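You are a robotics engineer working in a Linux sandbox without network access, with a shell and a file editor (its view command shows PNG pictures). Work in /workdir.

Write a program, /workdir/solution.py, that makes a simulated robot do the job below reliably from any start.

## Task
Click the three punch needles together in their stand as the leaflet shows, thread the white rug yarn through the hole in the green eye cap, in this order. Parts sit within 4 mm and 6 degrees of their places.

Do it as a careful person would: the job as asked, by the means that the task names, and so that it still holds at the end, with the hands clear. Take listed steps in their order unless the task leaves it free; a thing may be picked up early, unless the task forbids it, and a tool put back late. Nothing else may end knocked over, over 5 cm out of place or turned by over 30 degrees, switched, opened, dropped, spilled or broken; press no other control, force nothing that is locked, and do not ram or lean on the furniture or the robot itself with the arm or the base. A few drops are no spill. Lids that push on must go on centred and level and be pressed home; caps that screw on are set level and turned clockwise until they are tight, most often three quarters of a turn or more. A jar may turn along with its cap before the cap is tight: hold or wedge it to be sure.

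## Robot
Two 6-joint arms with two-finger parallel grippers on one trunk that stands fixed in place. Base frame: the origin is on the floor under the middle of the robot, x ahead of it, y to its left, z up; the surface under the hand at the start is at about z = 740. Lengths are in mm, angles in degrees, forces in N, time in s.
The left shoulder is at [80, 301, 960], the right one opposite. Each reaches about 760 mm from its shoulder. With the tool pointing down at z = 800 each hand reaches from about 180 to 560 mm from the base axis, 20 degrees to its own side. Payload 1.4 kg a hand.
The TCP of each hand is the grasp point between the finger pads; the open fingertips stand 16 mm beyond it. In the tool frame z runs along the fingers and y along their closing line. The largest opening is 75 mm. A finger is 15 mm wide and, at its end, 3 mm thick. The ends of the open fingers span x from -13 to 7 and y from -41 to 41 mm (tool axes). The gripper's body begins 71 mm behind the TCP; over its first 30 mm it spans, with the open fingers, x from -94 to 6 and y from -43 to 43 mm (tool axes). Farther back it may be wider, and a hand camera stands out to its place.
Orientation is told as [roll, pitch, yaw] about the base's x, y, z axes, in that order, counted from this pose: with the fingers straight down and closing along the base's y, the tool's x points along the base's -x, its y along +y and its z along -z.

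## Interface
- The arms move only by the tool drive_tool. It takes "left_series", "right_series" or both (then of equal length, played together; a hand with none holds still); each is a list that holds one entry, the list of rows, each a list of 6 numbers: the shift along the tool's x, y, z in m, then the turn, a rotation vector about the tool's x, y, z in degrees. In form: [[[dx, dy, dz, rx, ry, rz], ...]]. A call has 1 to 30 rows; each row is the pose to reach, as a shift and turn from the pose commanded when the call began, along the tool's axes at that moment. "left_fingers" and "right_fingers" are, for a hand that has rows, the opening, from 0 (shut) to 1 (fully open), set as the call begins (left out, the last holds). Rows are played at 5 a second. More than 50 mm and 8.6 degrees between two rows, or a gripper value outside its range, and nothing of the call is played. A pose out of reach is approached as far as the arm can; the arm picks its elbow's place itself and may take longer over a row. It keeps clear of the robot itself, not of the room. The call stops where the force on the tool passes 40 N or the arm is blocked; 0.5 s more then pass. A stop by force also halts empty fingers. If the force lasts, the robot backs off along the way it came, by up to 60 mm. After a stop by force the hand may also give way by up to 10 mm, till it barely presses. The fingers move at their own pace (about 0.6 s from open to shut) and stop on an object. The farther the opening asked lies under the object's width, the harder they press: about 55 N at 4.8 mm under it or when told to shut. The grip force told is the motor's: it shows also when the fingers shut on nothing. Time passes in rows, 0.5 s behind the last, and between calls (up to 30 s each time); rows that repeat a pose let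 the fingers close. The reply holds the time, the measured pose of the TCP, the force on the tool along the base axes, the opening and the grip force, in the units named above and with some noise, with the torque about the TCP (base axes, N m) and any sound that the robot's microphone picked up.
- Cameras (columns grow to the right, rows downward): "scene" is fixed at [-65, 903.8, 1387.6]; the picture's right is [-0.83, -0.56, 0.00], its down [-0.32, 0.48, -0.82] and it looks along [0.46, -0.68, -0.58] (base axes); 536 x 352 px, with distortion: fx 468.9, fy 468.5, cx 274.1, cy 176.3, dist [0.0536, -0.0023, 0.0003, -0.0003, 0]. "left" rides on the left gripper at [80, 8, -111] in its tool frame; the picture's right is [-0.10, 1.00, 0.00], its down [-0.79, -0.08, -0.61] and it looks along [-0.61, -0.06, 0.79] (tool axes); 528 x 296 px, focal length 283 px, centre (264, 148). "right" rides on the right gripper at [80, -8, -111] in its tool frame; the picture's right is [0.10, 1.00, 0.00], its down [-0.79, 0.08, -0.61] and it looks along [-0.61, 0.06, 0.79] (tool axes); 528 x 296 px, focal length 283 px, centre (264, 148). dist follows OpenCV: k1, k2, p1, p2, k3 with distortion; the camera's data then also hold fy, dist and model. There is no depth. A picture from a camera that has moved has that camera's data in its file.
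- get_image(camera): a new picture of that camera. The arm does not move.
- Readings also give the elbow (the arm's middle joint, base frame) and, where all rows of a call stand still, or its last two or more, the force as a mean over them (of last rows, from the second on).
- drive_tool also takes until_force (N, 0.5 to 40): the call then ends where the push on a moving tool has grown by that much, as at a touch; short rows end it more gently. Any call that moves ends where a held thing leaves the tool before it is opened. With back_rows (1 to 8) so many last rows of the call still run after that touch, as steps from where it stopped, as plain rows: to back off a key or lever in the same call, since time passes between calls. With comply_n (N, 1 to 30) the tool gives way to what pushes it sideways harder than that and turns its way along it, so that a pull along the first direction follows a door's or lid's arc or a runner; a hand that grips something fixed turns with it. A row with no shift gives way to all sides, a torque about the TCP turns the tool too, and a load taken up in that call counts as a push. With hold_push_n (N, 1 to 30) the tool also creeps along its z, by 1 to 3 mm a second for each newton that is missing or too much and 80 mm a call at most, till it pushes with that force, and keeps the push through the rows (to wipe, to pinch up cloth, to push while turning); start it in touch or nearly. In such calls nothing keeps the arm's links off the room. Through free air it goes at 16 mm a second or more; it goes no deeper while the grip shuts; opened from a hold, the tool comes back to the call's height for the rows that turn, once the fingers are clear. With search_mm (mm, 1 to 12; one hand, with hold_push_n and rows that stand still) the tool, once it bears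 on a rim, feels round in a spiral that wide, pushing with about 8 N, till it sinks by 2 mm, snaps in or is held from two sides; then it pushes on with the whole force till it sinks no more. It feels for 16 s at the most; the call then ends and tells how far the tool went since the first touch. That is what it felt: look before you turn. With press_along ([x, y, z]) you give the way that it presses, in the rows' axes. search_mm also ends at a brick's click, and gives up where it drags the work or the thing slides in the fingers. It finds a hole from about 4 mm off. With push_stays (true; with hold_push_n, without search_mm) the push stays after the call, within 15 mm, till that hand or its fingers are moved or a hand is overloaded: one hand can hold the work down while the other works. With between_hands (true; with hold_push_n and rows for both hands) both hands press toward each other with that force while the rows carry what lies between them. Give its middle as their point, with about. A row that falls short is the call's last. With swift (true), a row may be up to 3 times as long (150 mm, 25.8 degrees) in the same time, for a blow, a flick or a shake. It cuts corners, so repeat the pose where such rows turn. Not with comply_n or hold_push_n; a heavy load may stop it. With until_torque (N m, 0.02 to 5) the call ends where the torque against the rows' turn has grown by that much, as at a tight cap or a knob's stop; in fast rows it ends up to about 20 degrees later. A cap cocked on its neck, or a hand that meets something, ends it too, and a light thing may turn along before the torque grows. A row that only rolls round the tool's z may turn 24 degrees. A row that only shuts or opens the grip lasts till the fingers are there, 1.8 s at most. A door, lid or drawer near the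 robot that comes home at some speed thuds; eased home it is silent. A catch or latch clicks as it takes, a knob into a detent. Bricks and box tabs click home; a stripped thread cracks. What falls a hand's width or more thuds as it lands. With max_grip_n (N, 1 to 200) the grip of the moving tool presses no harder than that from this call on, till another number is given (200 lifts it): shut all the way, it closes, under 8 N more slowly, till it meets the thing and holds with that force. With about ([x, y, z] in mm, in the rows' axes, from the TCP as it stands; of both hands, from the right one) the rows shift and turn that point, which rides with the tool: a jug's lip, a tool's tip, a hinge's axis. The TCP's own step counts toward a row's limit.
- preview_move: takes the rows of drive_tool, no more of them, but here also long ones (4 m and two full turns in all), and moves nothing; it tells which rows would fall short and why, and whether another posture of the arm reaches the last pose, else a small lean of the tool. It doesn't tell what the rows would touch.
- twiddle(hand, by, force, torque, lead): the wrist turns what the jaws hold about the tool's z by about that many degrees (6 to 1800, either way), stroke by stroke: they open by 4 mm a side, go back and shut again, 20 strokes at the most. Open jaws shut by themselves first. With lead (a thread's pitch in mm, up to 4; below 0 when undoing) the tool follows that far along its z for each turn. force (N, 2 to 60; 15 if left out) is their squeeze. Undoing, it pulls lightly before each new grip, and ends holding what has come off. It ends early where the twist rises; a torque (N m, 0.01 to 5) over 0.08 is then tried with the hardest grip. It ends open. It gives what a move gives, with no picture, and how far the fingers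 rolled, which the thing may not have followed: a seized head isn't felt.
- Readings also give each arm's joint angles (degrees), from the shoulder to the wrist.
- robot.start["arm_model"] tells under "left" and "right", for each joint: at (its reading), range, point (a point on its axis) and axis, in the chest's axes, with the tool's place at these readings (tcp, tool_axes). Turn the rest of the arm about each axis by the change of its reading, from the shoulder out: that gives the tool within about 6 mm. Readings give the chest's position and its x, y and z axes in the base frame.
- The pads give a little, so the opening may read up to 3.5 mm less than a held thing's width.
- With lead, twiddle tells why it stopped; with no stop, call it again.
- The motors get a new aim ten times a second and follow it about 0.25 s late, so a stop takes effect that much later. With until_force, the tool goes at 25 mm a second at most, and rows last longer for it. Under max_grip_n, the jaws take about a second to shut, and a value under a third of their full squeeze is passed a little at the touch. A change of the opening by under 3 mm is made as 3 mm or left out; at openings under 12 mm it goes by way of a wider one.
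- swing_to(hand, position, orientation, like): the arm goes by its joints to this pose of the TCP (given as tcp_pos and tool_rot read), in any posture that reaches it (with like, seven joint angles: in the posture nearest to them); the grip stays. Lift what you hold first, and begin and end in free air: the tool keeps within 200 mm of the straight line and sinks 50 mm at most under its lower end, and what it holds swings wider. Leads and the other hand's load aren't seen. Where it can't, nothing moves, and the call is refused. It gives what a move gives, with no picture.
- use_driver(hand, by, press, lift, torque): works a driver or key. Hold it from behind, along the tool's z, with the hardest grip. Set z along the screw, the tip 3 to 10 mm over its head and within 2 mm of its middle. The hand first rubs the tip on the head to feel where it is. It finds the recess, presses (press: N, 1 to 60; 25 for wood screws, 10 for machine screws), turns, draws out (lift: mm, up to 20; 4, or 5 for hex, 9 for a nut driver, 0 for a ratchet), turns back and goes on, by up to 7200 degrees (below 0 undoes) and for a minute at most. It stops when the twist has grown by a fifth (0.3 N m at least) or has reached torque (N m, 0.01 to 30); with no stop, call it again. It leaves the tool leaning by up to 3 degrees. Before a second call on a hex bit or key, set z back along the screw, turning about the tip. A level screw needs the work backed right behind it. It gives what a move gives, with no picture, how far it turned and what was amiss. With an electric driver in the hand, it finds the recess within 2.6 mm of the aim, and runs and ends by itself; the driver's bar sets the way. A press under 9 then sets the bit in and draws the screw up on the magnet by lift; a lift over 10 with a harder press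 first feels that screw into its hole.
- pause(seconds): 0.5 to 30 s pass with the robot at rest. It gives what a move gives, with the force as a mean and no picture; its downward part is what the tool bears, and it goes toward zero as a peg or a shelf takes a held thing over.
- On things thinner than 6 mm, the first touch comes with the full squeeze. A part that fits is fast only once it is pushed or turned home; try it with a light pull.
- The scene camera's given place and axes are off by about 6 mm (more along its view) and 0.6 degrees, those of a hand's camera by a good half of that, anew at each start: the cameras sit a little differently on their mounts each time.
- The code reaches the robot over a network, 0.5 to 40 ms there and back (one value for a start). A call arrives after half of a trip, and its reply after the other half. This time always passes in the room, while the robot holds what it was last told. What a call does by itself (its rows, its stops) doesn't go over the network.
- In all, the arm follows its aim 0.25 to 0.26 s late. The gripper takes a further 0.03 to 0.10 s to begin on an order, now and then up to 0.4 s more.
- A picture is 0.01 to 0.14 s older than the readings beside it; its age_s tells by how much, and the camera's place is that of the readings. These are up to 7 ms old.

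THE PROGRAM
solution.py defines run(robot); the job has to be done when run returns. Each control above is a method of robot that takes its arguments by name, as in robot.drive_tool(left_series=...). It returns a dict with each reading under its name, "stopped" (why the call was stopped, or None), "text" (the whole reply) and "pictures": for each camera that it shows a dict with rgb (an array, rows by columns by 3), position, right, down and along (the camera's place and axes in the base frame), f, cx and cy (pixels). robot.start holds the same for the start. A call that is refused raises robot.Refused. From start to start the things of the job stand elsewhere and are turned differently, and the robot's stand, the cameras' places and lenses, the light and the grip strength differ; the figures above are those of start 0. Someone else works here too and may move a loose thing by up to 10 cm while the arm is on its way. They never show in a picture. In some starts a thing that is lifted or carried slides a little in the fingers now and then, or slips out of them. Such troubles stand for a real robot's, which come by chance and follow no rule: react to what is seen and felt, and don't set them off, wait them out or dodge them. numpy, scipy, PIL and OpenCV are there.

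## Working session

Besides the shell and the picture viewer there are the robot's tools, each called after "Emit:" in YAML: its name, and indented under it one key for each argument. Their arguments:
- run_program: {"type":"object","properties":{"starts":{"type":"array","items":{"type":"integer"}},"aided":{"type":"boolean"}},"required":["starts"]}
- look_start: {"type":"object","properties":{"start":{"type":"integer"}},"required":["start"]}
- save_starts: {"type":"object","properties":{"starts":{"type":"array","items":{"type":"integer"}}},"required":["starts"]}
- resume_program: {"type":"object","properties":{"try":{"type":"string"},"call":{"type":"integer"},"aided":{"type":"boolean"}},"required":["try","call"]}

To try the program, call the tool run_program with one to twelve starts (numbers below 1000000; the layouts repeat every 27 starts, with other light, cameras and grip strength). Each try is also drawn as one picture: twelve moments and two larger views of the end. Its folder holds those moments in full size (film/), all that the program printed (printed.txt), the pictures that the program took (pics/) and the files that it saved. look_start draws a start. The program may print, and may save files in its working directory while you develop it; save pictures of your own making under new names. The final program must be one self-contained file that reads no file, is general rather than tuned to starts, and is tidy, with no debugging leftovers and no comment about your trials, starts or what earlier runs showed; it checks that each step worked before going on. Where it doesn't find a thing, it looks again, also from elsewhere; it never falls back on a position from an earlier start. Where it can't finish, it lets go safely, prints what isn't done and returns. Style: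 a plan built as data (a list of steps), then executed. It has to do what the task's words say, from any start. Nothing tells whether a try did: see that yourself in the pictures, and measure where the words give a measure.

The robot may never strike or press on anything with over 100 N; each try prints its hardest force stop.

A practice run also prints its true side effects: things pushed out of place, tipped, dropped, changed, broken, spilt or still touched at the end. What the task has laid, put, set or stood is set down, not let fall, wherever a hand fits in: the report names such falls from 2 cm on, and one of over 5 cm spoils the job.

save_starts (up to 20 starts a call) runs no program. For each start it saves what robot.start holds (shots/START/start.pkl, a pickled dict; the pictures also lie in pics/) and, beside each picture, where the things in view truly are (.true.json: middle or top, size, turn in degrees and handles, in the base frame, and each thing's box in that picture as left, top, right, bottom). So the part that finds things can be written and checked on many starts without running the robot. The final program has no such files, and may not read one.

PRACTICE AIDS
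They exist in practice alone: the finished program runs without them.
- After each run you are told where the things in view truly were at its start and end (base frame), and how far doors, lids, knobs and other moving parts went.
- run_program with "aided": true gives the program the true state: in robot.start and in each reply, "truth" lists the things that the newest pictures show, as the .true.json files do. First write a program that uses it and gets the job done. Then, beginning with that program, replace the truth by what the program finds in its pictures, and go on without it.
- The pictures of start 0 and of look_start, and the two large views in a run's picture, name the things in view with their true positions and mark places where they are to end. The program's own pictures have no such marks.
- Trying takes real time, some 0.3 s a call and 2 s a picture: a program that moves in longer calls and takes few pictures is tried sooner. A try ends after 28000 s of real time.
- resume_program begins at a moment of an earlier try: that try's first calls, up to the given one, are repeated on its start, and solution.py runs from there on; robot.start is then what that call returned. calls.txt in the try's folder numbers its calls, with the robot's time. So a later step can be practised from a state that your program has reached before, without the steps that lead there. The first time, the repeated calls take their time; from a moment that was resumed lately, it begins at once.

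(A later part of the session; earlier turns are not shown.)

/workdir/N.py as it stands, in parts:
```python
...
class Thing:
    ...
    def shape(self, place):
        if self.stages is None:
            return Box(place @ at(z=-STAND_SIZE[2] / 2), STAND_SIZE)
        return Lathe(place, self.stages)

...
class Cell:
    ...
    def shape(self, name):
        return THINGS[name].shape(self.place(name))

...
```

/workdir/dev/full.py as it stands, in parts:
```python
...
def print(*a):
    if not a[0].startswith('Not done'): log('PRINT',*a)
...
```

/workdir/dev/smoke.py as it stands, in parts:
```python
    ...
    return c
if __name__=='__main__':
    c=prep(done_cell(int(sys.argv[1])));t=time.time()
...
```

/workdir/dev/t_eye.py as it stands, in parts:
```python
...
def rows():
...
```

Emit:
run_program:
  starts: [189,190,191,192,193,194,195,196,197,198,199,200]
  aided: false

```text
start 189: the program ran to its end; ended at 1812 s after 1008 calls; force stops 0; side effects: none; picture: runs/045_start189/film.png
truly, at the start (base frame, mm): needle stand middle [514.0, 172.0, 763.0], turned 98.0 degrees; red needle point middle [482.0, 600.0, 748.0], turned 48.0 degrees; blue needle point middle [371.0, 197.0, 748.0], turned 162.0 degrees; green needle point middle [413.0, 464.0, 748.0], turned -56.0 degrees; red needle handle middle [436.0, 133.0, 753.0], turned -32.0 degrees; red eye cap middle [311.0, 30.0, 753.0], turned -177.0 degrees; blue needle handle middle [297.0, 190.0, 753.0], turned -122.0 degrees; blue eye cap middle [423.0, 223.0, 753.0], turned -4.0 degrees; green needle handle middle [354.0, 250.0, 753.0], turned 129.0 degrees; green eye cap middle [253.0, 440.0, 753.0], turned 20.0 degrees; white rug yarn middle [523.0, -133.0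, 743.0]; handle rest middle [431.0, -50.0, 750.0], turned -90.0 degrees; point block middle [481.0, 405.0, 760.0], turned -90.0 degrees; rug wool skein middle [610.0, -134.0, 775.0], turned -60.0 degrees; needle leaflet middle [709.0, 259.0, 873.0], turned -94.0 degrees
truly, at the end (base frame, mm): needle stand middle [514.0, 172.0, 763.0], turned 98.0 degrees; red needle point middle [517.0, 96.0, 784.0], turned -110.0 degrees; blue needle point middle [506.0, 171.0, 782.0], turned 127.0 degrees; red needle handle middle [517.0, 96.0, 845.0], turned 144.0 degrees; blue needle handle middle [506.0, 171.0, 845.0], turned -105.0 degrees; blue eye cap middle [506.0, 171.0, 896.0], turned -83.0 degrees; green needle handle middle [496.0, 244.0, 845.0], turned 116.0 degrees; green eye cap middle [496.0, 244.0, 896.0], turned -81.0 degrees; white rug yarn middle [491.0, 102.0, 789.0]; point block middle [481.0, 405.0, 760.0], turned -90.0 degrees
Could not draw the yarn through the green eye: the yarn is not in the eye

start 190: the program ran to its end; ended at 1763 s after 1063 calls; force stops 0; side effects: none; picture: runs/045_start190/film.png
truly, at the start (base frame, mm): needle stand middle [450.0, 218.0, 763.0], turned -7.0 degrees; red needle point middle [506.0, 464.0, 748.0], turned 131.0 degrees; blue needle point middle [653.0, 502.0, 748.0], turned 6.0 degrees; green needle point middle [425.0, 331.0, 748.0], turned 66.0 degrees; red needle handle middle [442.0, -5.0, 753.0], turned -88.0 degrees; red eye cap middle [371.0, 445.0, 753.0], turned -154.0 degrees; blue needle handle middle [707.0, 165.0, 753.0], turned 87.0 degrees; blue eye cap middle [675.0, 244.0, 753.0], turned -30.0 degrees; green needle handle middle [431.0, 66.0,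 753.0], turned -24.0 degrees; green eye cap middle [417.0, 433.0, 753.0], turned 177.0 degrees; white rug yarn middle [657.0, -64.0, 742.0]; handle rest middle [531.0, 0.0, 750.0], turned -90.0 degrees; point block middle [614.0, 413.0, 760.0], turned -94.0 degrees
truly, at the end (base frame, mm): needle stand middle [450.0, 218.0, 763.0], turned -7.0 degrees; red needle point middle [377.0, 235.0, 784.0], turned -158.0 degrees; red needle handle middle [377.0, 235.0, 845.0], turned 158.0 degrees; red eye cap middle [377.0, 235.0, 896.0], turned 171.0 degrees; blue needle handle middle [451.0, 226.0, 845.0], turned -149.0 degrees; blue eye cap middle [451.0, 226.0, 896.0], turned -8.0 degrees; green needle handle middle [525.0, 216.0, 845.0], turned 108.0 degrees; green eye cap middle [525.0, 216.0, 896.0], turned 173.0 degrees; white rug yarn middle [580.0, 130.0, 784.0]
Could not put the red point in its place: the red point does not go on

start 191: the program ran to its end; ended at 5039 s after 2517 calls; force stops 0; side effects: none; picture: runs/045_start191/film.png
truly, at the start (base frame, mm): needle stand middle [460.0, 79.0, 763.0], turned -1.0 degrees; red needle point middle [567.0, 187.0, 748.0], turned -150.0 degrees; blue needle point middle [594.0, 211.0, 748.0], turned 149.0 degrees; green needle point middle [652.0, 135.0, 748.0], turned 105.0 degrees; red needle handle middle [463.0, -75.0, 753.0], turned 180.0 degrees; red eye cap middle [509.0, 267.0, 753.0], turned 21.0 degrees; blue needle handle middle [647.0, 43.0, 753.0], turned 60.0 degrees; blue eye cap middle [447.0, 410.0, 753.0], turned 101.0 degrees; green needle handle middle [438.0, -164.0, 753.0], turned -40.0 degrees; green eye cap middle [419.0, 291.0, 753.0],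 turned 167.0 degrees; white rug yarn middle [625.0, -180.0, 742.0]; handle rest middle [531.0, -100.0, 750.0], turned -90.0 degrees; point block middle [581.0, 355.0, 760.0], turned -90.0 degrees
truly, at the end (base frame, mm): needle stand middle [460.0, 79.0, 763.0], turned -1.0 degrees; red needle point middle [386.0, 89.0, 784.0], turned -90.0 degrees; blue needle point middle [461.0, 87.0, 782.0], turned -140.0 degrees; green needle point middle [535.0, 86.0, 781.0], turned -128.0 degrees; red needle handle middle [386.0, 89.0, 845.0], turned 178.0 degrees; red eye cap middle [386.0, 89.0, 896.0], turned 0.0 degrees; blue needle handle middle [461.0, 87.0, 845.0], turned 35.0 degrees; blue eye cap middle [461.0, 87.0, 896.0], turned -2.0 degrees; green needle handle middle [535.0, 86.0, 845.0], turned -31.0 degrees; green eye cap middle [535.0, 86.0, 896.0], turned -4.0 degrees; white rug yarn middle [542.0, 65.0, 810.0]
Could not take the end of the yarn: the right arm cannot reach along that line
Could not push the yarn into the green eye: the yarn does not go into the eye
Could not take the end of the yarn: the end of the yarn cannot be taken
Could not draw the yarn through the green eye: the yarn is not in the eye
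Could not take the end of the yarn: the end of the yarn cannot be taken
Could not take the end of the yarn: something is in the way of the right hand
Could not take the end of the yarn: the end of the yarn cannot be taken
Could not push the yarn into the green eye: the yarn does not go into the eye

start 192: the program ran to its end; ended at 1863 s after 1166 calls; force stops 0; side effects: none; picture: runs/045_start192/film.png
truly, at the start (base frame, mm): needle stand middle [359.0, 187.0, 763.0], turned -53.0 degrees; red needle point middle [449.0, 394.0, 748.0], turned 77.0 degrees; blue needle point middle [399.0, 370.0, 748.0], turned 42.0 degrees; green needle point middle [611.0, 508.0, 748.0], turned -13.0 degrees; red needle handle middle [465.0, 24.0, 753.0], turned 9.0 degrees; red eye cap middle [530.0, 190.0, 753.0], turned 33.0 degrees; blue needle handle middle [444.0, -206.0, 753.0], turned -64.0 degrees; blue eye cap middle [366.0, 513.0, 753.0], turned 180.0 degrees; green needle handle middle [527.0, 60.0, 753.0], turned 72.0 degrees; green eye cap middle [504.0, 530.0, 753.0], turned 125.0 degrees; white rug yarn middle [628.0, -162.0, 760.0]; handle rest middle [408.0, -58.0, 750.0], turned -99.0 degrees; point block middle [531.0, 405.0, 760.0], turned -90.0 degrees
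truly, at the end (base frame, mm): needle stand middle [359.0, 187.0, 763.0], turned -53.0 degrees; red needle point middle [321.0, 252.0, 784.0], turned -114.0 degrees; blue needle point middle [365.0, 192.0, 782.0], turned 159.0 degrees; red needle handle middle [321.0, 252.0, 845.0], turned -5.0 degrees; red eye cap middle [321.0, 252.0, 896.0], turned 127.0 degrees; blue needle handle middle [365.0, 192.0, 845.0], turned -79.0 degrees; blue eye cap middle [365.0, 192.0, 896.0], turned -53.0 degrees; green needle handle middle [410.0, 132.0, 845.0], turned 174.0 degrees; green eye cap middle [410.0, 132.0, 896.0], turned 127.0 degrees; white rug yarn middle [549.0, 50.0, 795.0]; point block middle [531.0, 405.0, 760.0], turned -90.0 degrees
Could not put the green point in its place: something is in the way of the left hand
Could not put the green point in its place: the green point does not go on
Could not put the red point in its place: the red point does not go on

start 193: the program ran to its end; ended at 1576 s after 903 calls; force stops 0; side effects: none; picture: runs/045_start193/film.png
truly, at the start (base frame, mm): needle stand middle [347.0, 203.0, 763.0], turned 12.0 degrees; red needle point middle [581.0, 202.0, 748.0], turned -16.0 degrees; blue needle point middle [453.0, 92.0, 748.0], turned 28.0 degrees; green needle point middle [317.0, 534.0, 748.0], turned -170.0 degrees; red needle handle middle [574.0, -9.0, 753.0], turned -113.0 degrees; red eye cap middle [425.0, 343.0, 753.0], turned -14.0 degrees; blue needle handle middle [391.0, -44.0, 753.0], turned 152.0 degrees; blue eye cap middle [334.0, 316.0, 753.0], turned 102.0 degrees; green needle handle middle [446.0, -203.0, 753.0], turned -103.0 degrees; green eye cap middle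 [559.0, 50.0, 753.0], turned 154.0 degrees; white rug yarn middle [608.0, -145.0, 742.0]; handle rest middle [481.0, -50.0, 750.0], turned -90.0 degrees; point block middle [531.0, 405.0, 760.0], turned -90.0 degrees; rug wool skein middle [702.0, -175.0, 775.0], turned -90.0 degrees
truly, at the end (base frame, mm): needle stand middle [347.0, 203.0, 763.0], turned 12.0 degrees; red needle handle middle [272.0, 194.0, 845.0], turned -111.0 degrees; red eye cap middle [272.0, 194.0, 896.0], turned 11.0 degrees; blue needle handle middle [346.0, 210.0, 845.0], turned 113.0 degrees; blue eye cap middle [346.0, 210.0, 896.0], turned 12.0 degrees; green needle handle middle [419.0, 225.0, 845.0], turned -69.0 degrees; green eye cap middle [419.0, 225.0, 896.0], turned -168.0 degrees; white rug yarn middle [521.0, 99.0, 784.0]; point block middle [531.0, 405.0, 760.0], turned -90.0 degrees

start 194: the program ran to its end; ended at 1716 s after 1018 calls; force stops 0; side effects: none; picture: runs/045_start194/film.png
truly, at the start (base frame, mm): needle stand middle [446.0, 230.0, 763.0], turned -90.0 degrees; red needle point middle [316.0, 458.0, 748.0], turned 81.0 degrees; blue needle point middle [554.0, 544.0, 748.0], turned -117.0 degrees; green needle point middle [253.0, 390.0, 748.0], turned -142.0 degrees; red needle handle middle [566.0, 115.0, 753.0], turned -64.0 degrees; red eye cap middle [586.0, 299.0, 753.0], turned 80.0 degrees; blue needle handle middle [324.0, 165.0, 753.0], turned 115.0 degrees; blue eye cap middle [539.0, 276.0, 753.0], turned -38.0 degrees; green needle handle middle [531.0, 188.0, 753.0], turned 126.0 degrees; green eye cap middle [344.0, 20.0, 753.0], turned -54.0 degrees; white rug yarn middle [427.0, -126.0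, 745.0]; rug wool skein middle [335.0, -161.0, 773.0], turned 4.0 degrees; handle rest middle [431.0, 0.0, 750.0], turned -90.0 degrees; point block middle [481.0, 455.0, 760.0], turned -90.0 degrees
truly, at the end (base frame, mm): needle stand middle [446.0, 230.0, 763.0], turned -90.0 degrees; red needle point middle [454.0, 305.0, 784.0], turned -84.0 degrees; red needle handle middle [454.0, 305.0, 845.0], turned 107.0 degrees; red eye cap middle [454.0, 305.0, 896.0], turned 91.0 degrees; blue needle handle middle [454.0, 230.0, 845.0], turned -114.0 degrees; blue eye cap middle [454.0, 230.0, 896.0], turned -92.0 degrees; green needle handle middle [454.0, 155.0, 845.0], turned 172.0 degrees; green eye cap middle [454.0, 155.0, 896.0], turned 92.0 degrees; white rug yarn middle [408.0, 34.0, 794.0]; point block middle [481.0, 455.0, 760.0], turned -90.0 degrees; rug wool skein middle [335.0, -161.0, 773.0], turned 4.0 degrees
Could not look the table over: the stand is not to be found

start 195: the program ran to its end; ended at 1438 s after 840 calls; force stops 0; side effects: none; picture: runs/045_start195/film.png
truly, at the start (base frame, mm): needle stand middle [446.0, 130.0, 763.0], turned -90.0 degrees; red needle point middle [630.0, 407.0, 748.0], turned -60.0 degrees; blue needle point middle [323.0, 397.0, 748.0], turned -145.0 degrees; green needle point middle [387.0, 350.0, 748.0], turned 7.0 degrees; red needle handle middle [324.0, -2.0, 753.0], turned 156.0 degrees; red eye cap middle [335.0, 328.0, 753.0], turned -69.0 degrees; blue needle handle middle [533.0, -15.0, 753.0], turned -88.0 degrees; blue eye cap middle [542.0, 196.0, 753.0], turned 34.0 degrees; green needle handle middle [551.0, 122.0, 753.0], turned -97.0 degrees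; green eye cap middle [303.0, 130.0, 753.0], turned -55.0 degrees; white rug yarn middle [499.0, -168.0, 742.0]; handle rest middle [431.0, -100.0, 750.0], turned -90.0 degrees; rug wool skein middle [590.0, -206.0, 775.0], turned -95.0 degrees; point block middle [481.0, 355.0, 760.0], turned -90.0 degrees
truly, at the end (base frame, mm): needle stand middle [446.0, 130.0, 763.0], turned -90.0 degrees; red needle point middle [454.0, 205.0, 784.0], turned 11.0 degrees; blue needle point middle [454.0, 131.0, 782.0], turned 23.0 degrees; green needle point middle [454.0, 55.0, 781.0], turned 138.0 degrees; red needle handle middle [454.0, 205.0, 845.0], turned 124.0 degrees; red eye cap middle [454.0, 205.0, 896.0], turned 90.0 degrees; blue needle handle middle [454.0, 131.0, 845.0], turned -122.0 degrees; blue eye cap middle [454.0, 131.0, 896.0], turned 92.0 degrees; green needle handle middle [454.0, 55.0, 845.0], turned -144.0 degrees; green eye cap middle [454.0, 55.0, 896.0], turned -91.0 degrees; white rug yarn middle [491.0, -29.0, 782.0]; point block middle [481.0, 355.0, 760.0], turned -90.0 degrees

start 196: the program ran to its end; ended at 1428 s after 865 calls; force stops 0; side effects: none; picture: runs/045_start196/film.png
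truly, at the start (base frame, mm): needle stand middle [491.0, 80.0, 763.0], turned -92.0 degrees; red needle point middle [390.0, 322.0, 748.0], turned -175.0 degrees; blue needle point middle [364.0, 70.0, 748.0], turned 77.0 degrees; green needle point middle [517.0, 316.0, 775.0], turned 168.0 degrees; red needle handle middle [585.0, 126.0, 753.0], turned 40.0 degrees; red eye cap middle [595.0, 396.0, 753.0], turned 56.0 degrees; blue needle handle middle [403.0, 150.0, 753.0], turned -8.0 degrees; blue eye cap middle [562.0, 275.0, 753.0], turned -54.0 degrees; green needle handle middle [601.0, 1.0, 753.0], turned 0.0 degrees; green eye cap middle [699.0, 345.0, 753.0], turned -122.0 degrees; white rug yarn middle [592.0, -223.0, 742.0]; handle rest middle [481.0, -150.0, 750.0], turned -90.0 degrees; point block middle [490.0, 338.0, 760.0], turned -90.0 degrees; rug wool skein middle [684.0, -260.0, 775.0], turned -94.0 degrees
truly, at the end (base frame, mm): needle stand middle [491.0, 80.0, 763.0], turned -92.0 degrees; red needle handle middle [502.0, 154.0, 845.0], turned -165.0 degrees; red eye cap middle [502.0, 154.0, 896.0], turned 87.0 degrees; blue needle handle middle [500.0, 80.0, 845.0], turned -120.0 degrees; blue eye cap middle [500.0, 80.0, 896.0], turned -94.0 degrees; green needle handle middle [497.0, 4.0, 845.0], turned -170.0 degrees; green eye cap middle [497.0, 4.0, 896.0], turned -93.0 degrees; white rug yarn middle [553.0, -80.0, 783.0]; point block middle [490.0, 338.0, 760.0], turned -90.0 degrees

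start 197: the program ran to its end; ended at 1775 s after 1063 calls; force stops 0; side effects: none; picture: runs/045_start197/film.png
truly, at the start (base frame, mm): needle stand middle [342.0, 175.0, 763.0], turned 76.0 degrees; red needle point middle [695.0, 449.0, 748.0], turned -86.0 degrees; blue needle point middle [565.0, 529.0, 748.0], turned 50.0 degrees; green needle point middle [459.0, 296.0, 748.0], turned -35.0 degrees; red needle handle middle [695.0, 63.0, 753.0], turned 80.0 degrees; red eye cap middle [353.0, 449.0, 753.0], turned -96.0 degrees; blue needle handle middle [585.0, 171.0, 753.0], turned 5.0 degrees; blue eye cap middle [486.0, 466.0, 753.0], turned 155.0 degrees; green needle handle middle [507.0, 90.0, 753.0], turned -55.0 degrees; green eye cap middle [411.0, 433.0, 753.0], turned -110.0 degrees; white rug yarn middle [612.0, -120.0, 742.0]; handle rest middle [481.0, -50.0, 750.0], turned -90.0 degrees; point block middle [588.0, 399.0, 760.0], turned -88.0 degrees
truly, at the end (base frame, mm): needle stand middle [342.0, 175.0, 763.0], turned 76.0 degrees; red needle handle middle [316.0, 105.0, 845.0], turned 5.0 degrees; red eye cap middle [316.0, 105.0, 896.0], turned 78.0 degrees; blue needle handle middle [334.0, 177.0, 845.0], turned 125.0 degrees; blue eye cap middle [334.0, 177.0, 896.0], turned -104.0 degrees; green needle handle middle [352.0, 250.0, 845.0], turned -164.0 degrees; green eye cap middle [352.0, 250.0, 896.0], turned 80.0 degrees; white rug yarn middle [494.0, 118.0, 788.0]
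Could not push the yarn into the green eye: the yarn does not go into the eye

start 198: the program ran to its end; ended at 1389 s after 845 calls; force stops 0; side effects: none; picture: runs/045_start198/film.png
truly, at the start (base frame, mm): needle stand middle [437.0, 170.0, 763.0], turned -89.0 degrees; red needle point middle [314.0, 344.0, 748.0], turned -171.0 degrees; blue needle point middle [378.0, 435.0, 748.0], turned -162.0 degrees; green needle point middle [591.0, 241.0, 748.0], turned -56.0 degrees; red needle handle middle [526.0, 151.0, 753.0], turned 177.0 degrees; red eye cap middle [554.0, 534.0, 753.0], turned 20.0 degrees; blue needle handle middle [369.0, -8.0, 759.0], turned -157.0 degrees; blue eye cap middle [594.0, 297.0, 753.0], turned 96.0 degrees; green needle handle middle [358.0, 50.0, 753.0], turned -107.0 degrees; green eye cap middle [246.0, 173.0, 753.0], turned 175.0 degrees; white rug yarn middle [523.0, -139.0, 742.0]; handle rest middle [427.0, -61.0, 750.0], turned -89.0 degrees; point block middle [481.0, 405.0, 760.0], turned -90.0 degrees; rug wool skein middle [617.0, -184.0, 775.0], turned -65.0 degrees
truly, at the end (base frame, mm): needle stand middle [437.0, 170.0, 763.0], turned -89.0 degrees; red needle point middle [444.0, 245.0, 784.0], turned -49.0 degrees; blue needle point middle [445.0, 170.0, 782.0], turned 55.0 degrees; red needle handle middle [444.0, 245.0, 845.0], turned 94.0 degrees; red eye cap middle [444.0, 245.0, 896.0], turned -89.0 degrees; blue needle handle middle [445.0, 170.0, 845.0], turned -155.0 degrees; blue eye cap middle [445.0, 170.0, 896.0], turned 92.0 degrees; green needle handle middle [447.0, 94.0, 845.0], turned 161.0 degrees; green eye cap middle [447.0, 94.0, 896.0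], turned -89.0 degrees; white rug yarn middle [494.0, 7.0, 784.0]; point block middle [481.0, 405.0, 760.0], turned -90.0 degrees

start 199: the program ran to its end; ended at 2257 s after 1259 calls; force stops 0; side effects: none; picture: runs/045_start199/film.png
truly, at the start (base frame, mm): needle stand middle [422.0, 63.0, 763.0], turned 162.0 degrees; red needle point middle [629.0, 37.0, 748.0], turned -20.0 degrees; blue needle point middle [546.0, 327.0, 748.0], turned 105.0 degrees; green needle point middle [499.0, 294.0, 748.0], turned 149.0 degrees; red needle handle middle [619.0, -101.0, 753.0], turned -128.0 degrees; red eye cap middle [682.0, 302.0, 753.0], turned 70.0 degrees; blue needle handle middle [467.0, -214.0, 753.0], turned -112.0 degrees; blue eye cap middle [397.0, 391.0, 753.0], turned 172.0 degrees; green needle handle middle [443.0, -306.0, 753.0], turned 144.0 degrees; green eye cap middle [568.0, -75.0, 753.0], turned 128.0 degrees; white rug yarn middle [590.0, -313.0, 746.0]; handle rest middle [531.0, -200.0, 750.0], turned -90.0 degrees; point block middle [553.0, 240.0, 760.0], turned -86.0 degrees; rug wool skein middle [620.0, -369.0, 776.0], turned -167.0 degrees
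truly, at the end (base frame, mm): needle stand middle [422.0, 63.0, 763.0], turned 162.0 degrees; red needle point middle [492.0, 33.0, 784.0], turned -90.0 degrees; blue needle point middle [419.0, 55.0, 782.0], turned 131.0 degrees; green needle point middle [349.0, 78.0, 781.0], turned 142.0 degrees; red needle handle middle [492.0, 33.0, 845.0], turned -130.0 degrees; red eye cap middle [492.0, 33.0, 896.0], turned -16.0 degrees; blue needle handle middle [419.0, 55.0, 845.0], turned -89.0 degrees; blue eye cap middle [419.0, 55.0, 896.0], turned 160.0 degrees; green needle handle middle [349.0, 78.0, 845.0], turned -161.0 degrees; green eye cap middle [349.0, 78.0, 896.0], turned 162.0 degrees; white rug yarn middle [493.0, -102.0, 783.0]
Could not put the red point in its place: something is in the way of the right hand
Could not put the red point in its place: the right arm stopped short
While clearing the right hand: the red point slipped out of the fingers
Could not put the green point in its place: the green point does not go on
Could not take the end of the yarn: something is in the way of the right hand

start 200: the program ran to its end; ended at 1378 s after 800 calls; force stops 0; side effects: none; picture: runs/045_start200/film.png
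truly, at the start (base frame, mm): needle stand middle [446.0, 130.0, 763.0], turned -90.0 degrees; red needle point middle [622.0, 71.0, 748.0], turned 173.0 degrees; blue needle point middle [537.0, 379.0, 748.0], turned -3.0 degrees; green needle point middle [312.0, 505.0, 748.0], turned -90.0 degrees; red needle handle middle [407.0, -173.0, 759.0], turned -104.0 degrees; red eye cap middle [470.0, 482.0, 753.0], turned -72.0 degrees; blue needle handle middle [305.0, 37.0, 753.0], turned -131.0 degrees; blue eye cap middle [538.0, 261.0, 753.0], turned -29.0 degrees; green needle handle middle [341.0, 208.0, 753.0], turned 30.0 degrees; green eye cap middle [356.0, 400.0, 753.0], turned 96.0 degrees; white rug yarn middle [516.0, -210.0, 742.0]; handle rest middle [433.0, -98.0, 750.0], turned -79.0 degrees; point block middle [481.0, 355.0, 760.0], turned -90.0 degrees; rug wool skein middle [610.0, -241.0, 775.0], turned -91.0 degrees
truly, at the end (base frame, mm): needle stand middle [446.0, 130.0, 763.0], turned -90.0 degrees; red needle handle middle [454.0, 205.0, 845.0], turned -174.0 degrees; red eye cap middle [454.0, 205.0, 896.0], turned -90.0 degrees; blue needle handle middle [454.0, 130.0, 845.0], turned 139.0 degrees; blue eye cap middle [454.0, 130.0, 896.0], turned -91.0 degrees; green needle handle middle [454.0, 55.0, 845.0], turned -116.0 degrees; green eye cap middle [454.0, 55.0, 896.0], turned 91.0 degrees; white rug yarn middle [497.0, -44.0, 782.0]; point block middle [481.0, 355.0, 760.0], turned -90.0 degrees
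Could not put the red handle in its place: the fingers did not shut on the red handle
```

```bash
cd /workdir; for s in 189 191; do ls runs/045_start$s | head -12 | tr '\n' ' '; ls runs/045_start$s/film | tr '\n' ' '; ls runs/045_start$s/pics | wc -l; ls runs/045_start$s/pics | tail -6| tr '\n' ' '; echo; done; cat dev/last.py; tail -5 runs/045_start189/calls.txt | cut -c1-200
```

```text
calls.txt film film.png pics printed.txt solution.py 00_0s.png 01_46s.png 02_98s.png 03_178s.png 04_291s.png 05_410s.png 06_634s.png 07_874s.png 08_1077s.png 09_1269s.png 10_1576s.png 11_1812s.png 546
993_right.json 993_right.png 996_left.json 996_left.png 998_left.json 998_left.png 
calls.txt film film.png pics printed.txt solution.py 00_0s.png 01_92s.png 02_237s.png 03_469s.png 04_908s.png 05_1252s.png 06_1720s.png 07_2365s.png 08_3239s.png 09_3787s.png 10_4420s.png 11_5039s.png 1378
986_left.json 986_left.png 989_left.json 989_left.png 991_left.json 991_left.png 
import sys,glob,cv2,numpy as np
ims=[]
for d in sorted(glob.glob(f'/workdir/runs/{sys.argv[1]}_*')):
    fs=sorted(glob.glob(d+'/y*_through.jpg'))
    if not fs: continue
    im=cv2.imread(fs[-1])[:,-810:].copy();cv2.putText(im,d.split('start')[-1],(3,18),0,.6,(0,0,255),2);ims.append(im)
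ims+=[0*ims[0]]*(len(ims)%2)
cv2.imwrite('/workdir/v/m.png',np.vstack([np.hstack(ims[i:i+2]) for i in range(0,len(ims),2)]))
1004 1799.1 s drive_tool
1005 1800.5 s drive_tool
1006 1800.5 s get_image
1007 1811.1 s drive_tool
1008 1812.4 s drive_tool
```

View /workdir/runs/045_start191/film.png

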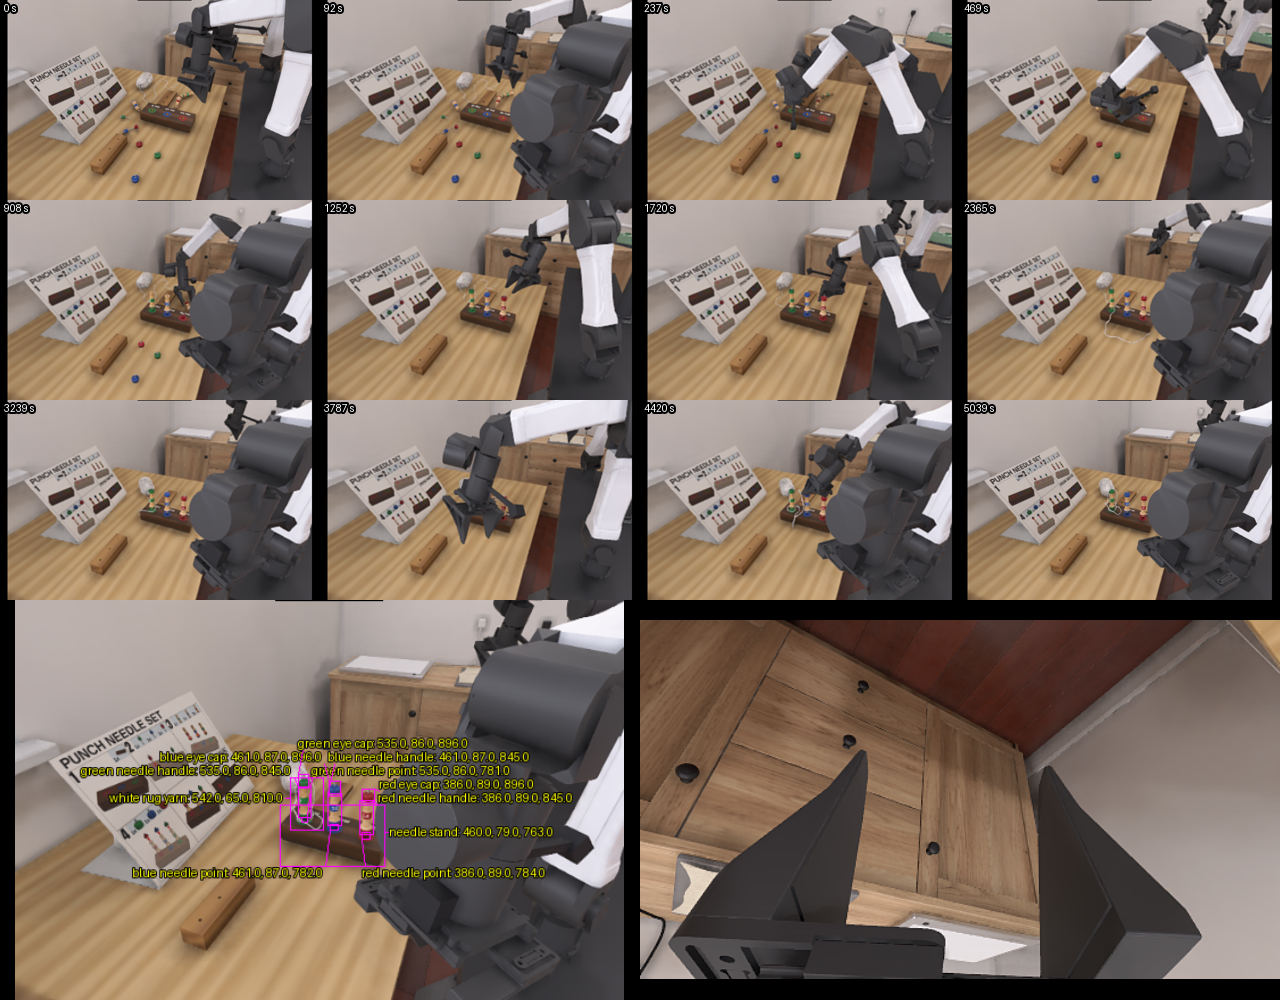

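```bash
cd /workdir; cat runs/045_start189/pics/998_left.json | head -c 600; echo; cat > dev/ends.py <<'E'
# close-ups of the green eye in the last pictures of each try
import sys,glob,cv2,json,numpy as np,os
run=sys.argv[1];rows=[]
def load(f):
    j=json.load(open(f[:-4]+'.json'));return cv2.imread(f),j
for s in sys.argv[2:]:
    fs=sorted(glob.glob(f'/workdir/runs/{run}_start{s}/pics/*.png'),key=lambda f:int(os.path.basename(f).split('_')[0]))[-3:]
    row=[]
    for f in fs:
        im,j=load(f);c=cv2.resize(im[0:200,164:364],(330,330),interpolation=cv2.INTER_CUBIC)
        cv2.putText(c,s+' '+os.path.basename(f)[:-4],(3,18),0,.55,(0,0,255),2);row.append(c)
    rows.append(np.hstack(row))
rows+=[0*rows[0]]*(len(rows)%2)
cv2.imwrite('/workdir/v/m.png',np.vstack([np.hstack(rows[i:i+2]) for i in range(0,len(rows),2)]))
E
python3 dev/ends.py 045 189 190 191 192 193 194 195 196 197 198 199 200
```

```text
{"position": [358.3, 246.4, 1189.3], "right": [-0.879, -0.161, -0.4488], "down": [-0.2164, 0.9734, 0.0746], "along": [0.4248, 0.1627, -0.8905], "f": 282.7, "cx": 264.0, "cy": 148.0, "age_s": 0.042}
```

View /workdir/v/m.png

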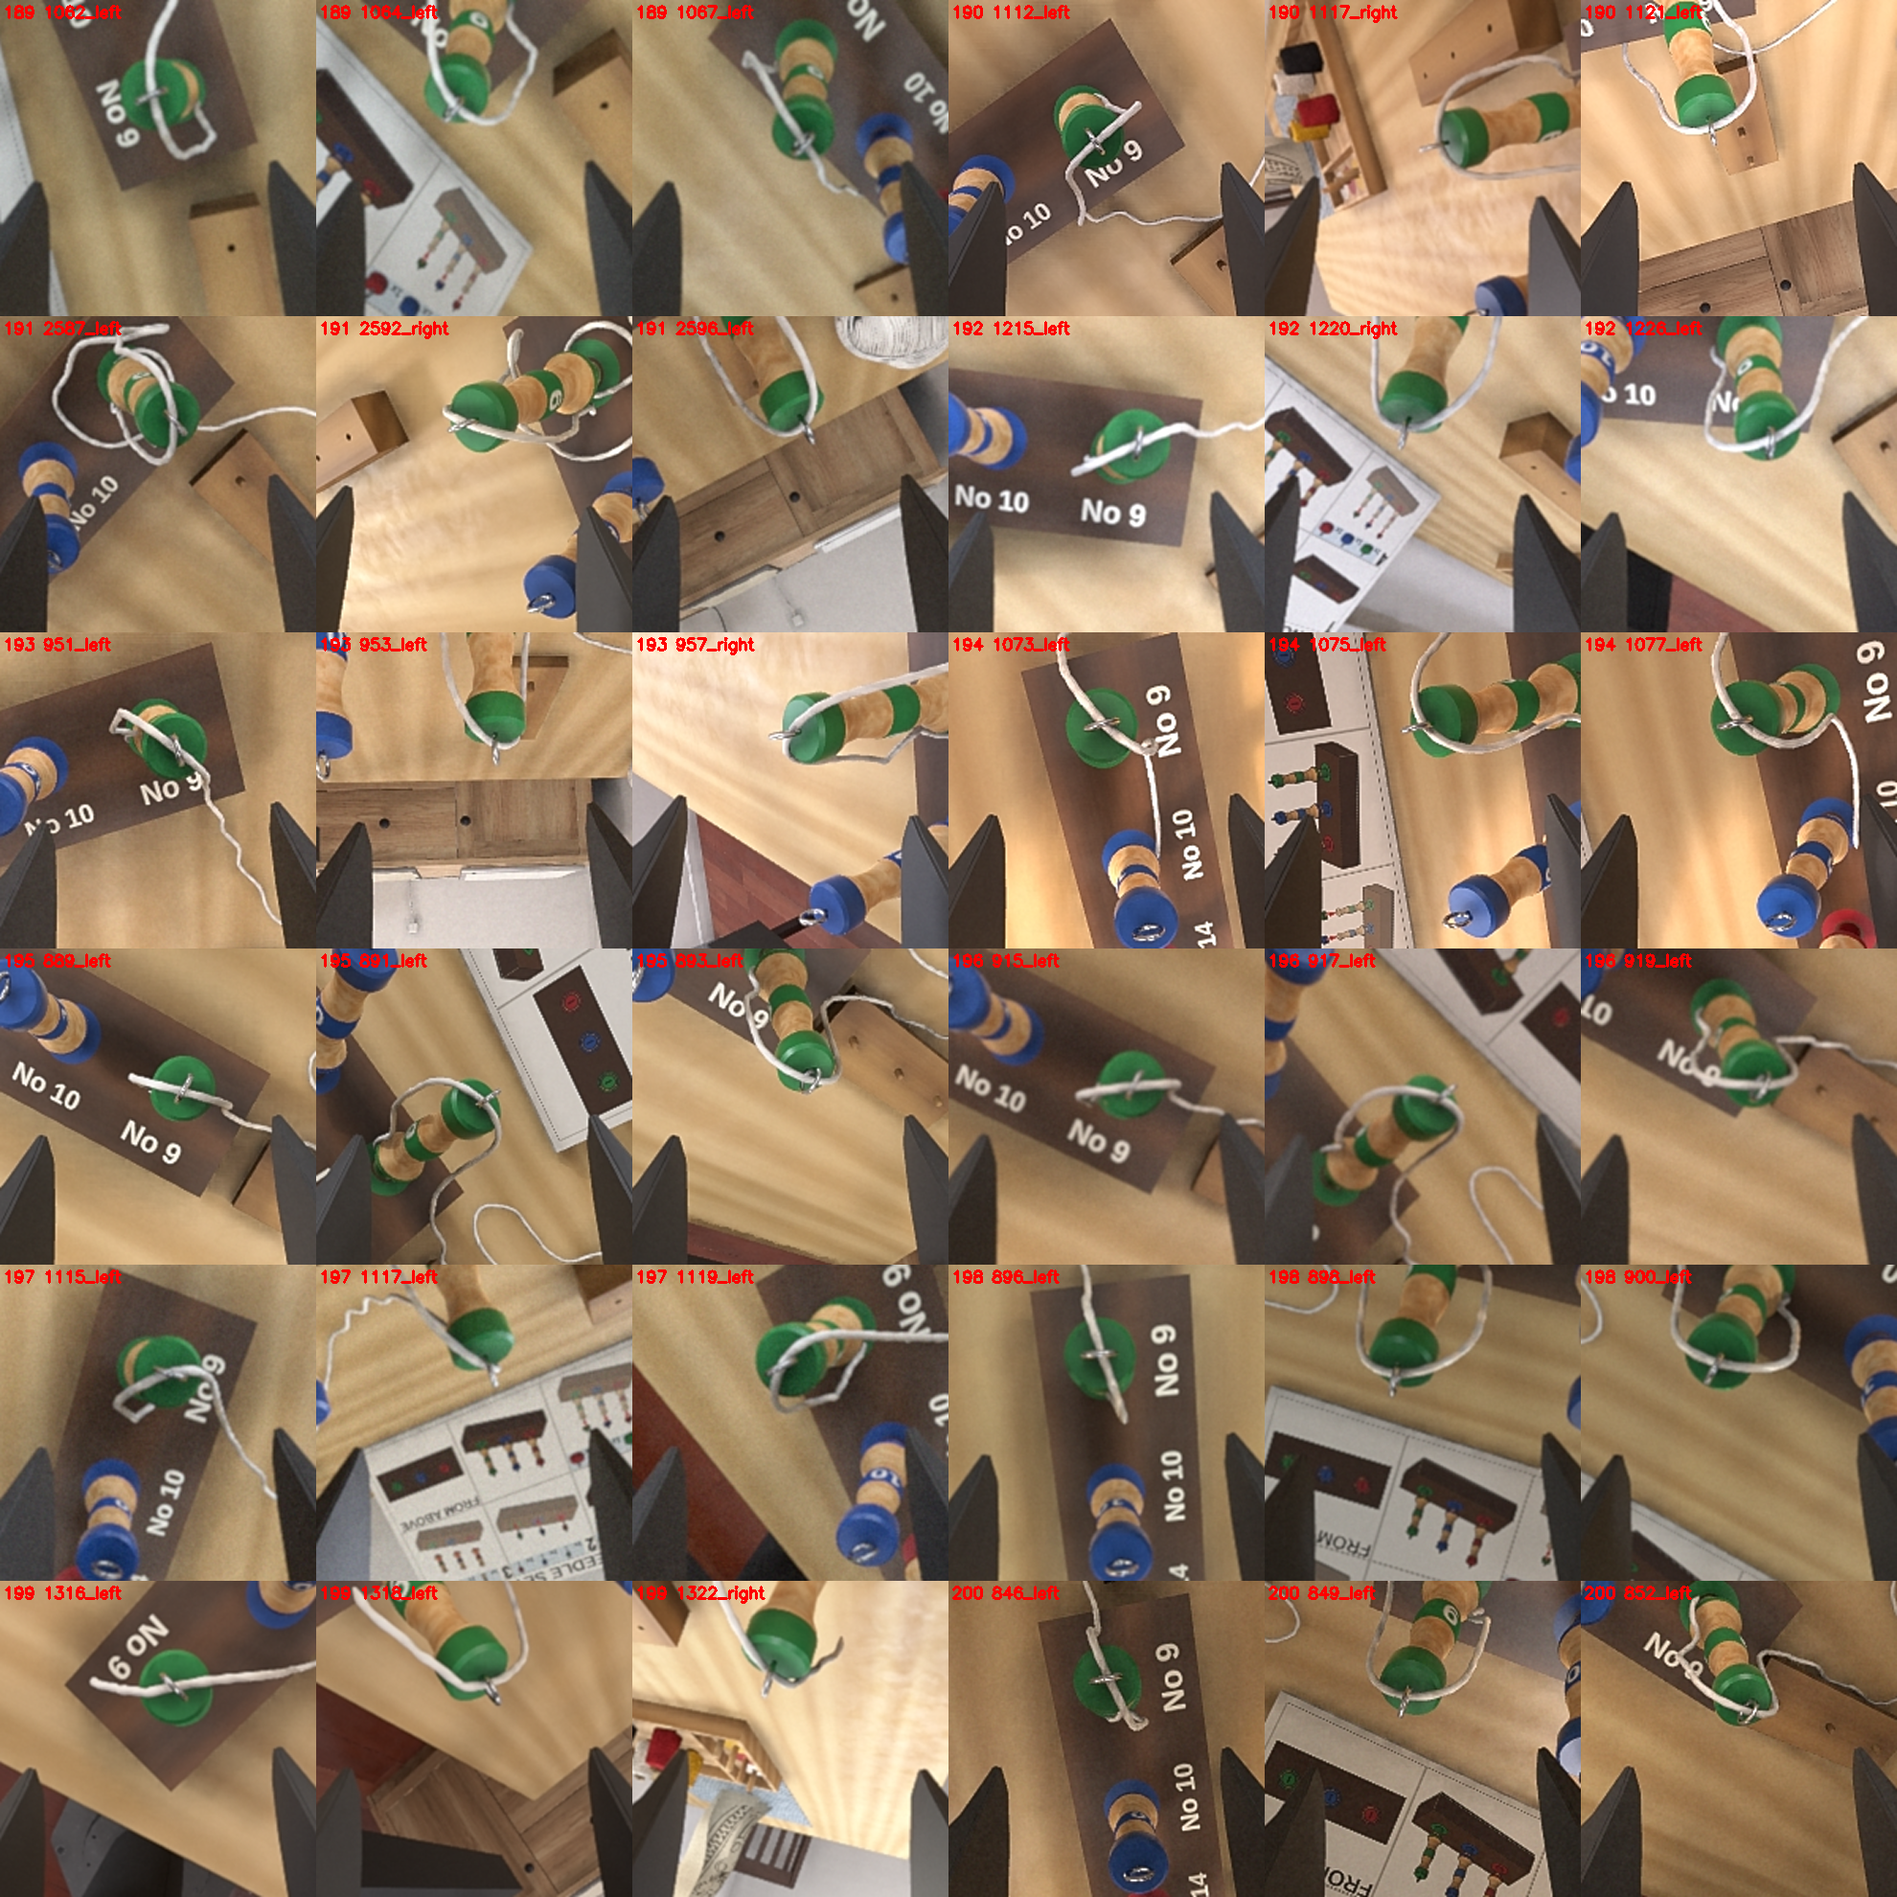

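```bash
cd /workdir; cat > dev/near.py <<'E'
# the last pictures of a try that look at a point from close by
import sys,glob,cv2,json,numpy as np,os
def pics(d): return sorted(glob.glob(f'/workdir/runs/{d}/pics/*.png'),key=lambda f:int(os.path.basename(f).split('_')[0]))
def near(d,P,n=4):
    out=[]
    for f in pics(d)[::-1]:
        j=json.load(open(f[:-4]+'.json'));v=np.array(P)-j['position'];z=v@j['along']
        u=np.array([v@j['right'],v@j['down']])/z*j['f']+[j['cx'],j['cy']]
        if 0<z<260 and abs(u[0]-264)<60 and 30<u[1]<130:
            c=cv2.resize(cv2.imread(f)[0:200,164:364],(400,400),interpolation=cv2.INTER_CUBIC);cv2.putText(c,os.path.basename(f)[:-4],(3,18),0,.55,(0,0,255),2);out.append(c)
        if len(out)==n: break
    return np.hstack(out)
if __name__=='__main__':
    a=near('045_start189',[517,96,909])
    fs=sorted(glob.glob('/workdir/runs/045_start191/film/*.png'));ims=[cv2.imread(f) for f in (fs[0],fs[7],fs[8],fs[-1])];print(ims[0].shape)
    h,w=ims[0].shape[:2];b=np.hstack([cv2.resize(im[int(.27*h):int(.77*h),int(.36*w):int(.36*w)+int(.5*h)],(400,400),interpolation=cv2.INTER_CUBIC) for im in ims])
    cv2.imwrite('/workdir/v/m.png',np.vstack([a,b]))
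E
python3 dev/near.py
```

```text
(400, 640, 3)
```

View /workdir/v/m.png

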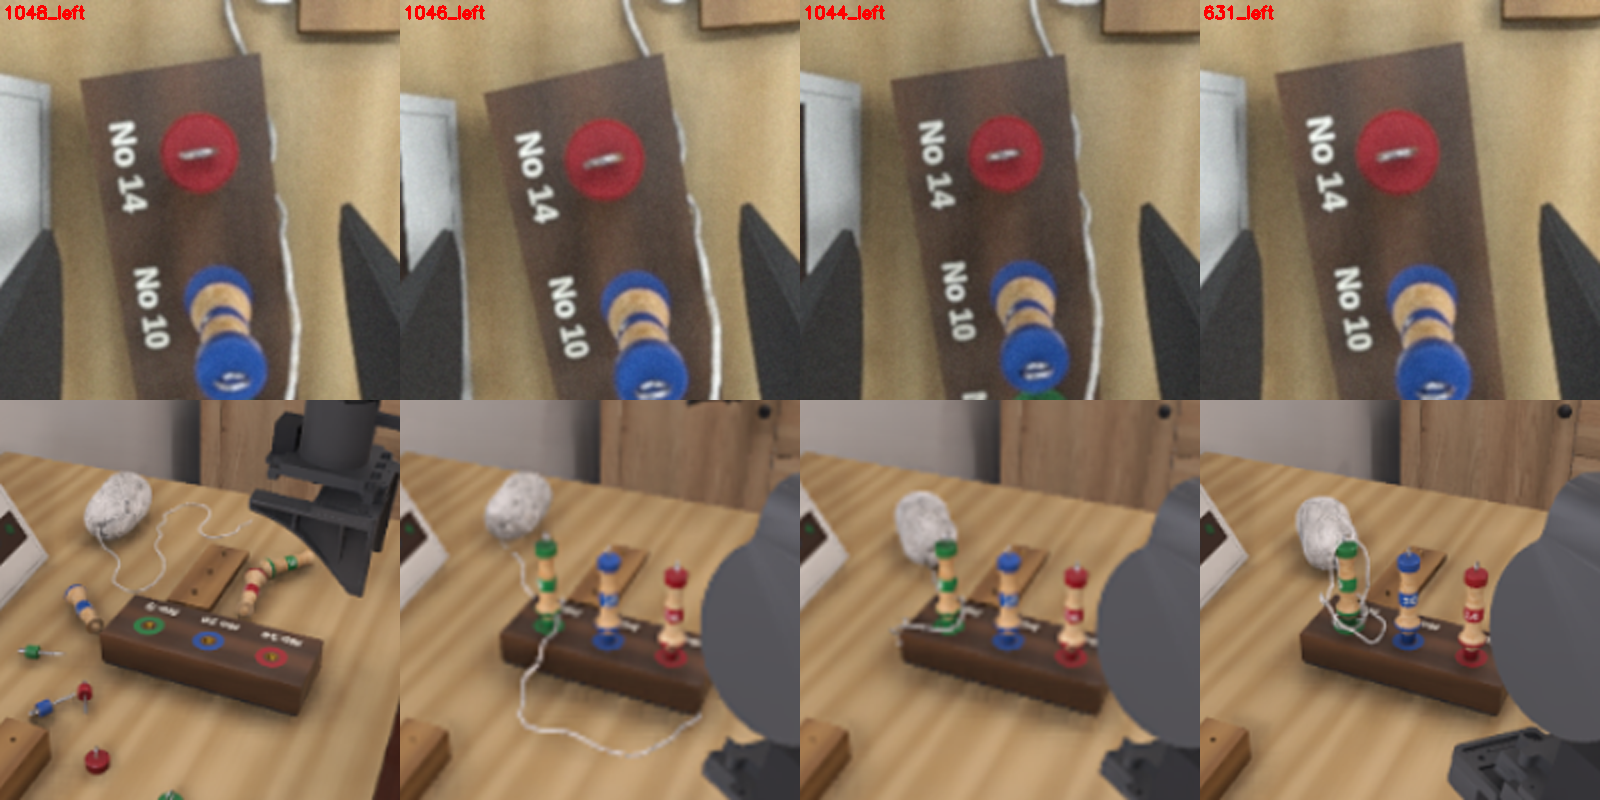

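```bash
cd /workdir; cat > dev/mont2.py <<'E'
import sys
from near import *
d=sys.argv[1];lo,hi,step=map(int,sys.argv[2:5]);cols=int(sys.argv[5]) if len(sys.argv)>5 else 6
fs=[f for f in pics(d) if lo<=int(os.path.basename(f).split('_')[0])<=hi][::step];ims=[]
w=1980//cols;h=w*296//528
for f in fs:
    c=cv2.resize(cv2.imread(f),(w,h),interpolation=cv2.INTER_AREA);j=json.load(open(f[:-4]+'.json'))
    cv2.putText(c,os.path.basename(f)[:-4]+' '+','.join(str(int(x)) for x in j['position']),(3,14),0,.45,(0,0,255),1);ims.append(c)
ims+=[0*ims[0]]*(-len(ims)%cols);print(len(fs))
cv2.imwrite('/workdir/v/m.png',np.vstack([np.hstack(ims[i:i+cols]) for i in range(0,len(ims),cols)]))
E
cd dev; awk '$2>1240 && $2<1260' ../runs/045_start191/calls.txt | head -1; awk '$2>2365 && $2<2380' ../runs/045_start191/calls.txt | head -1;  awk '$2>3239 && $2<3260' ../runs/045_start191/calls.txt | head -1; python3 mont2.py 045_start191 740 1340 3
```

```text
768 1240.6 s drive_tool
1280 2365.2 s drive_tool
1696 3241.1 s drive_tool
53
```

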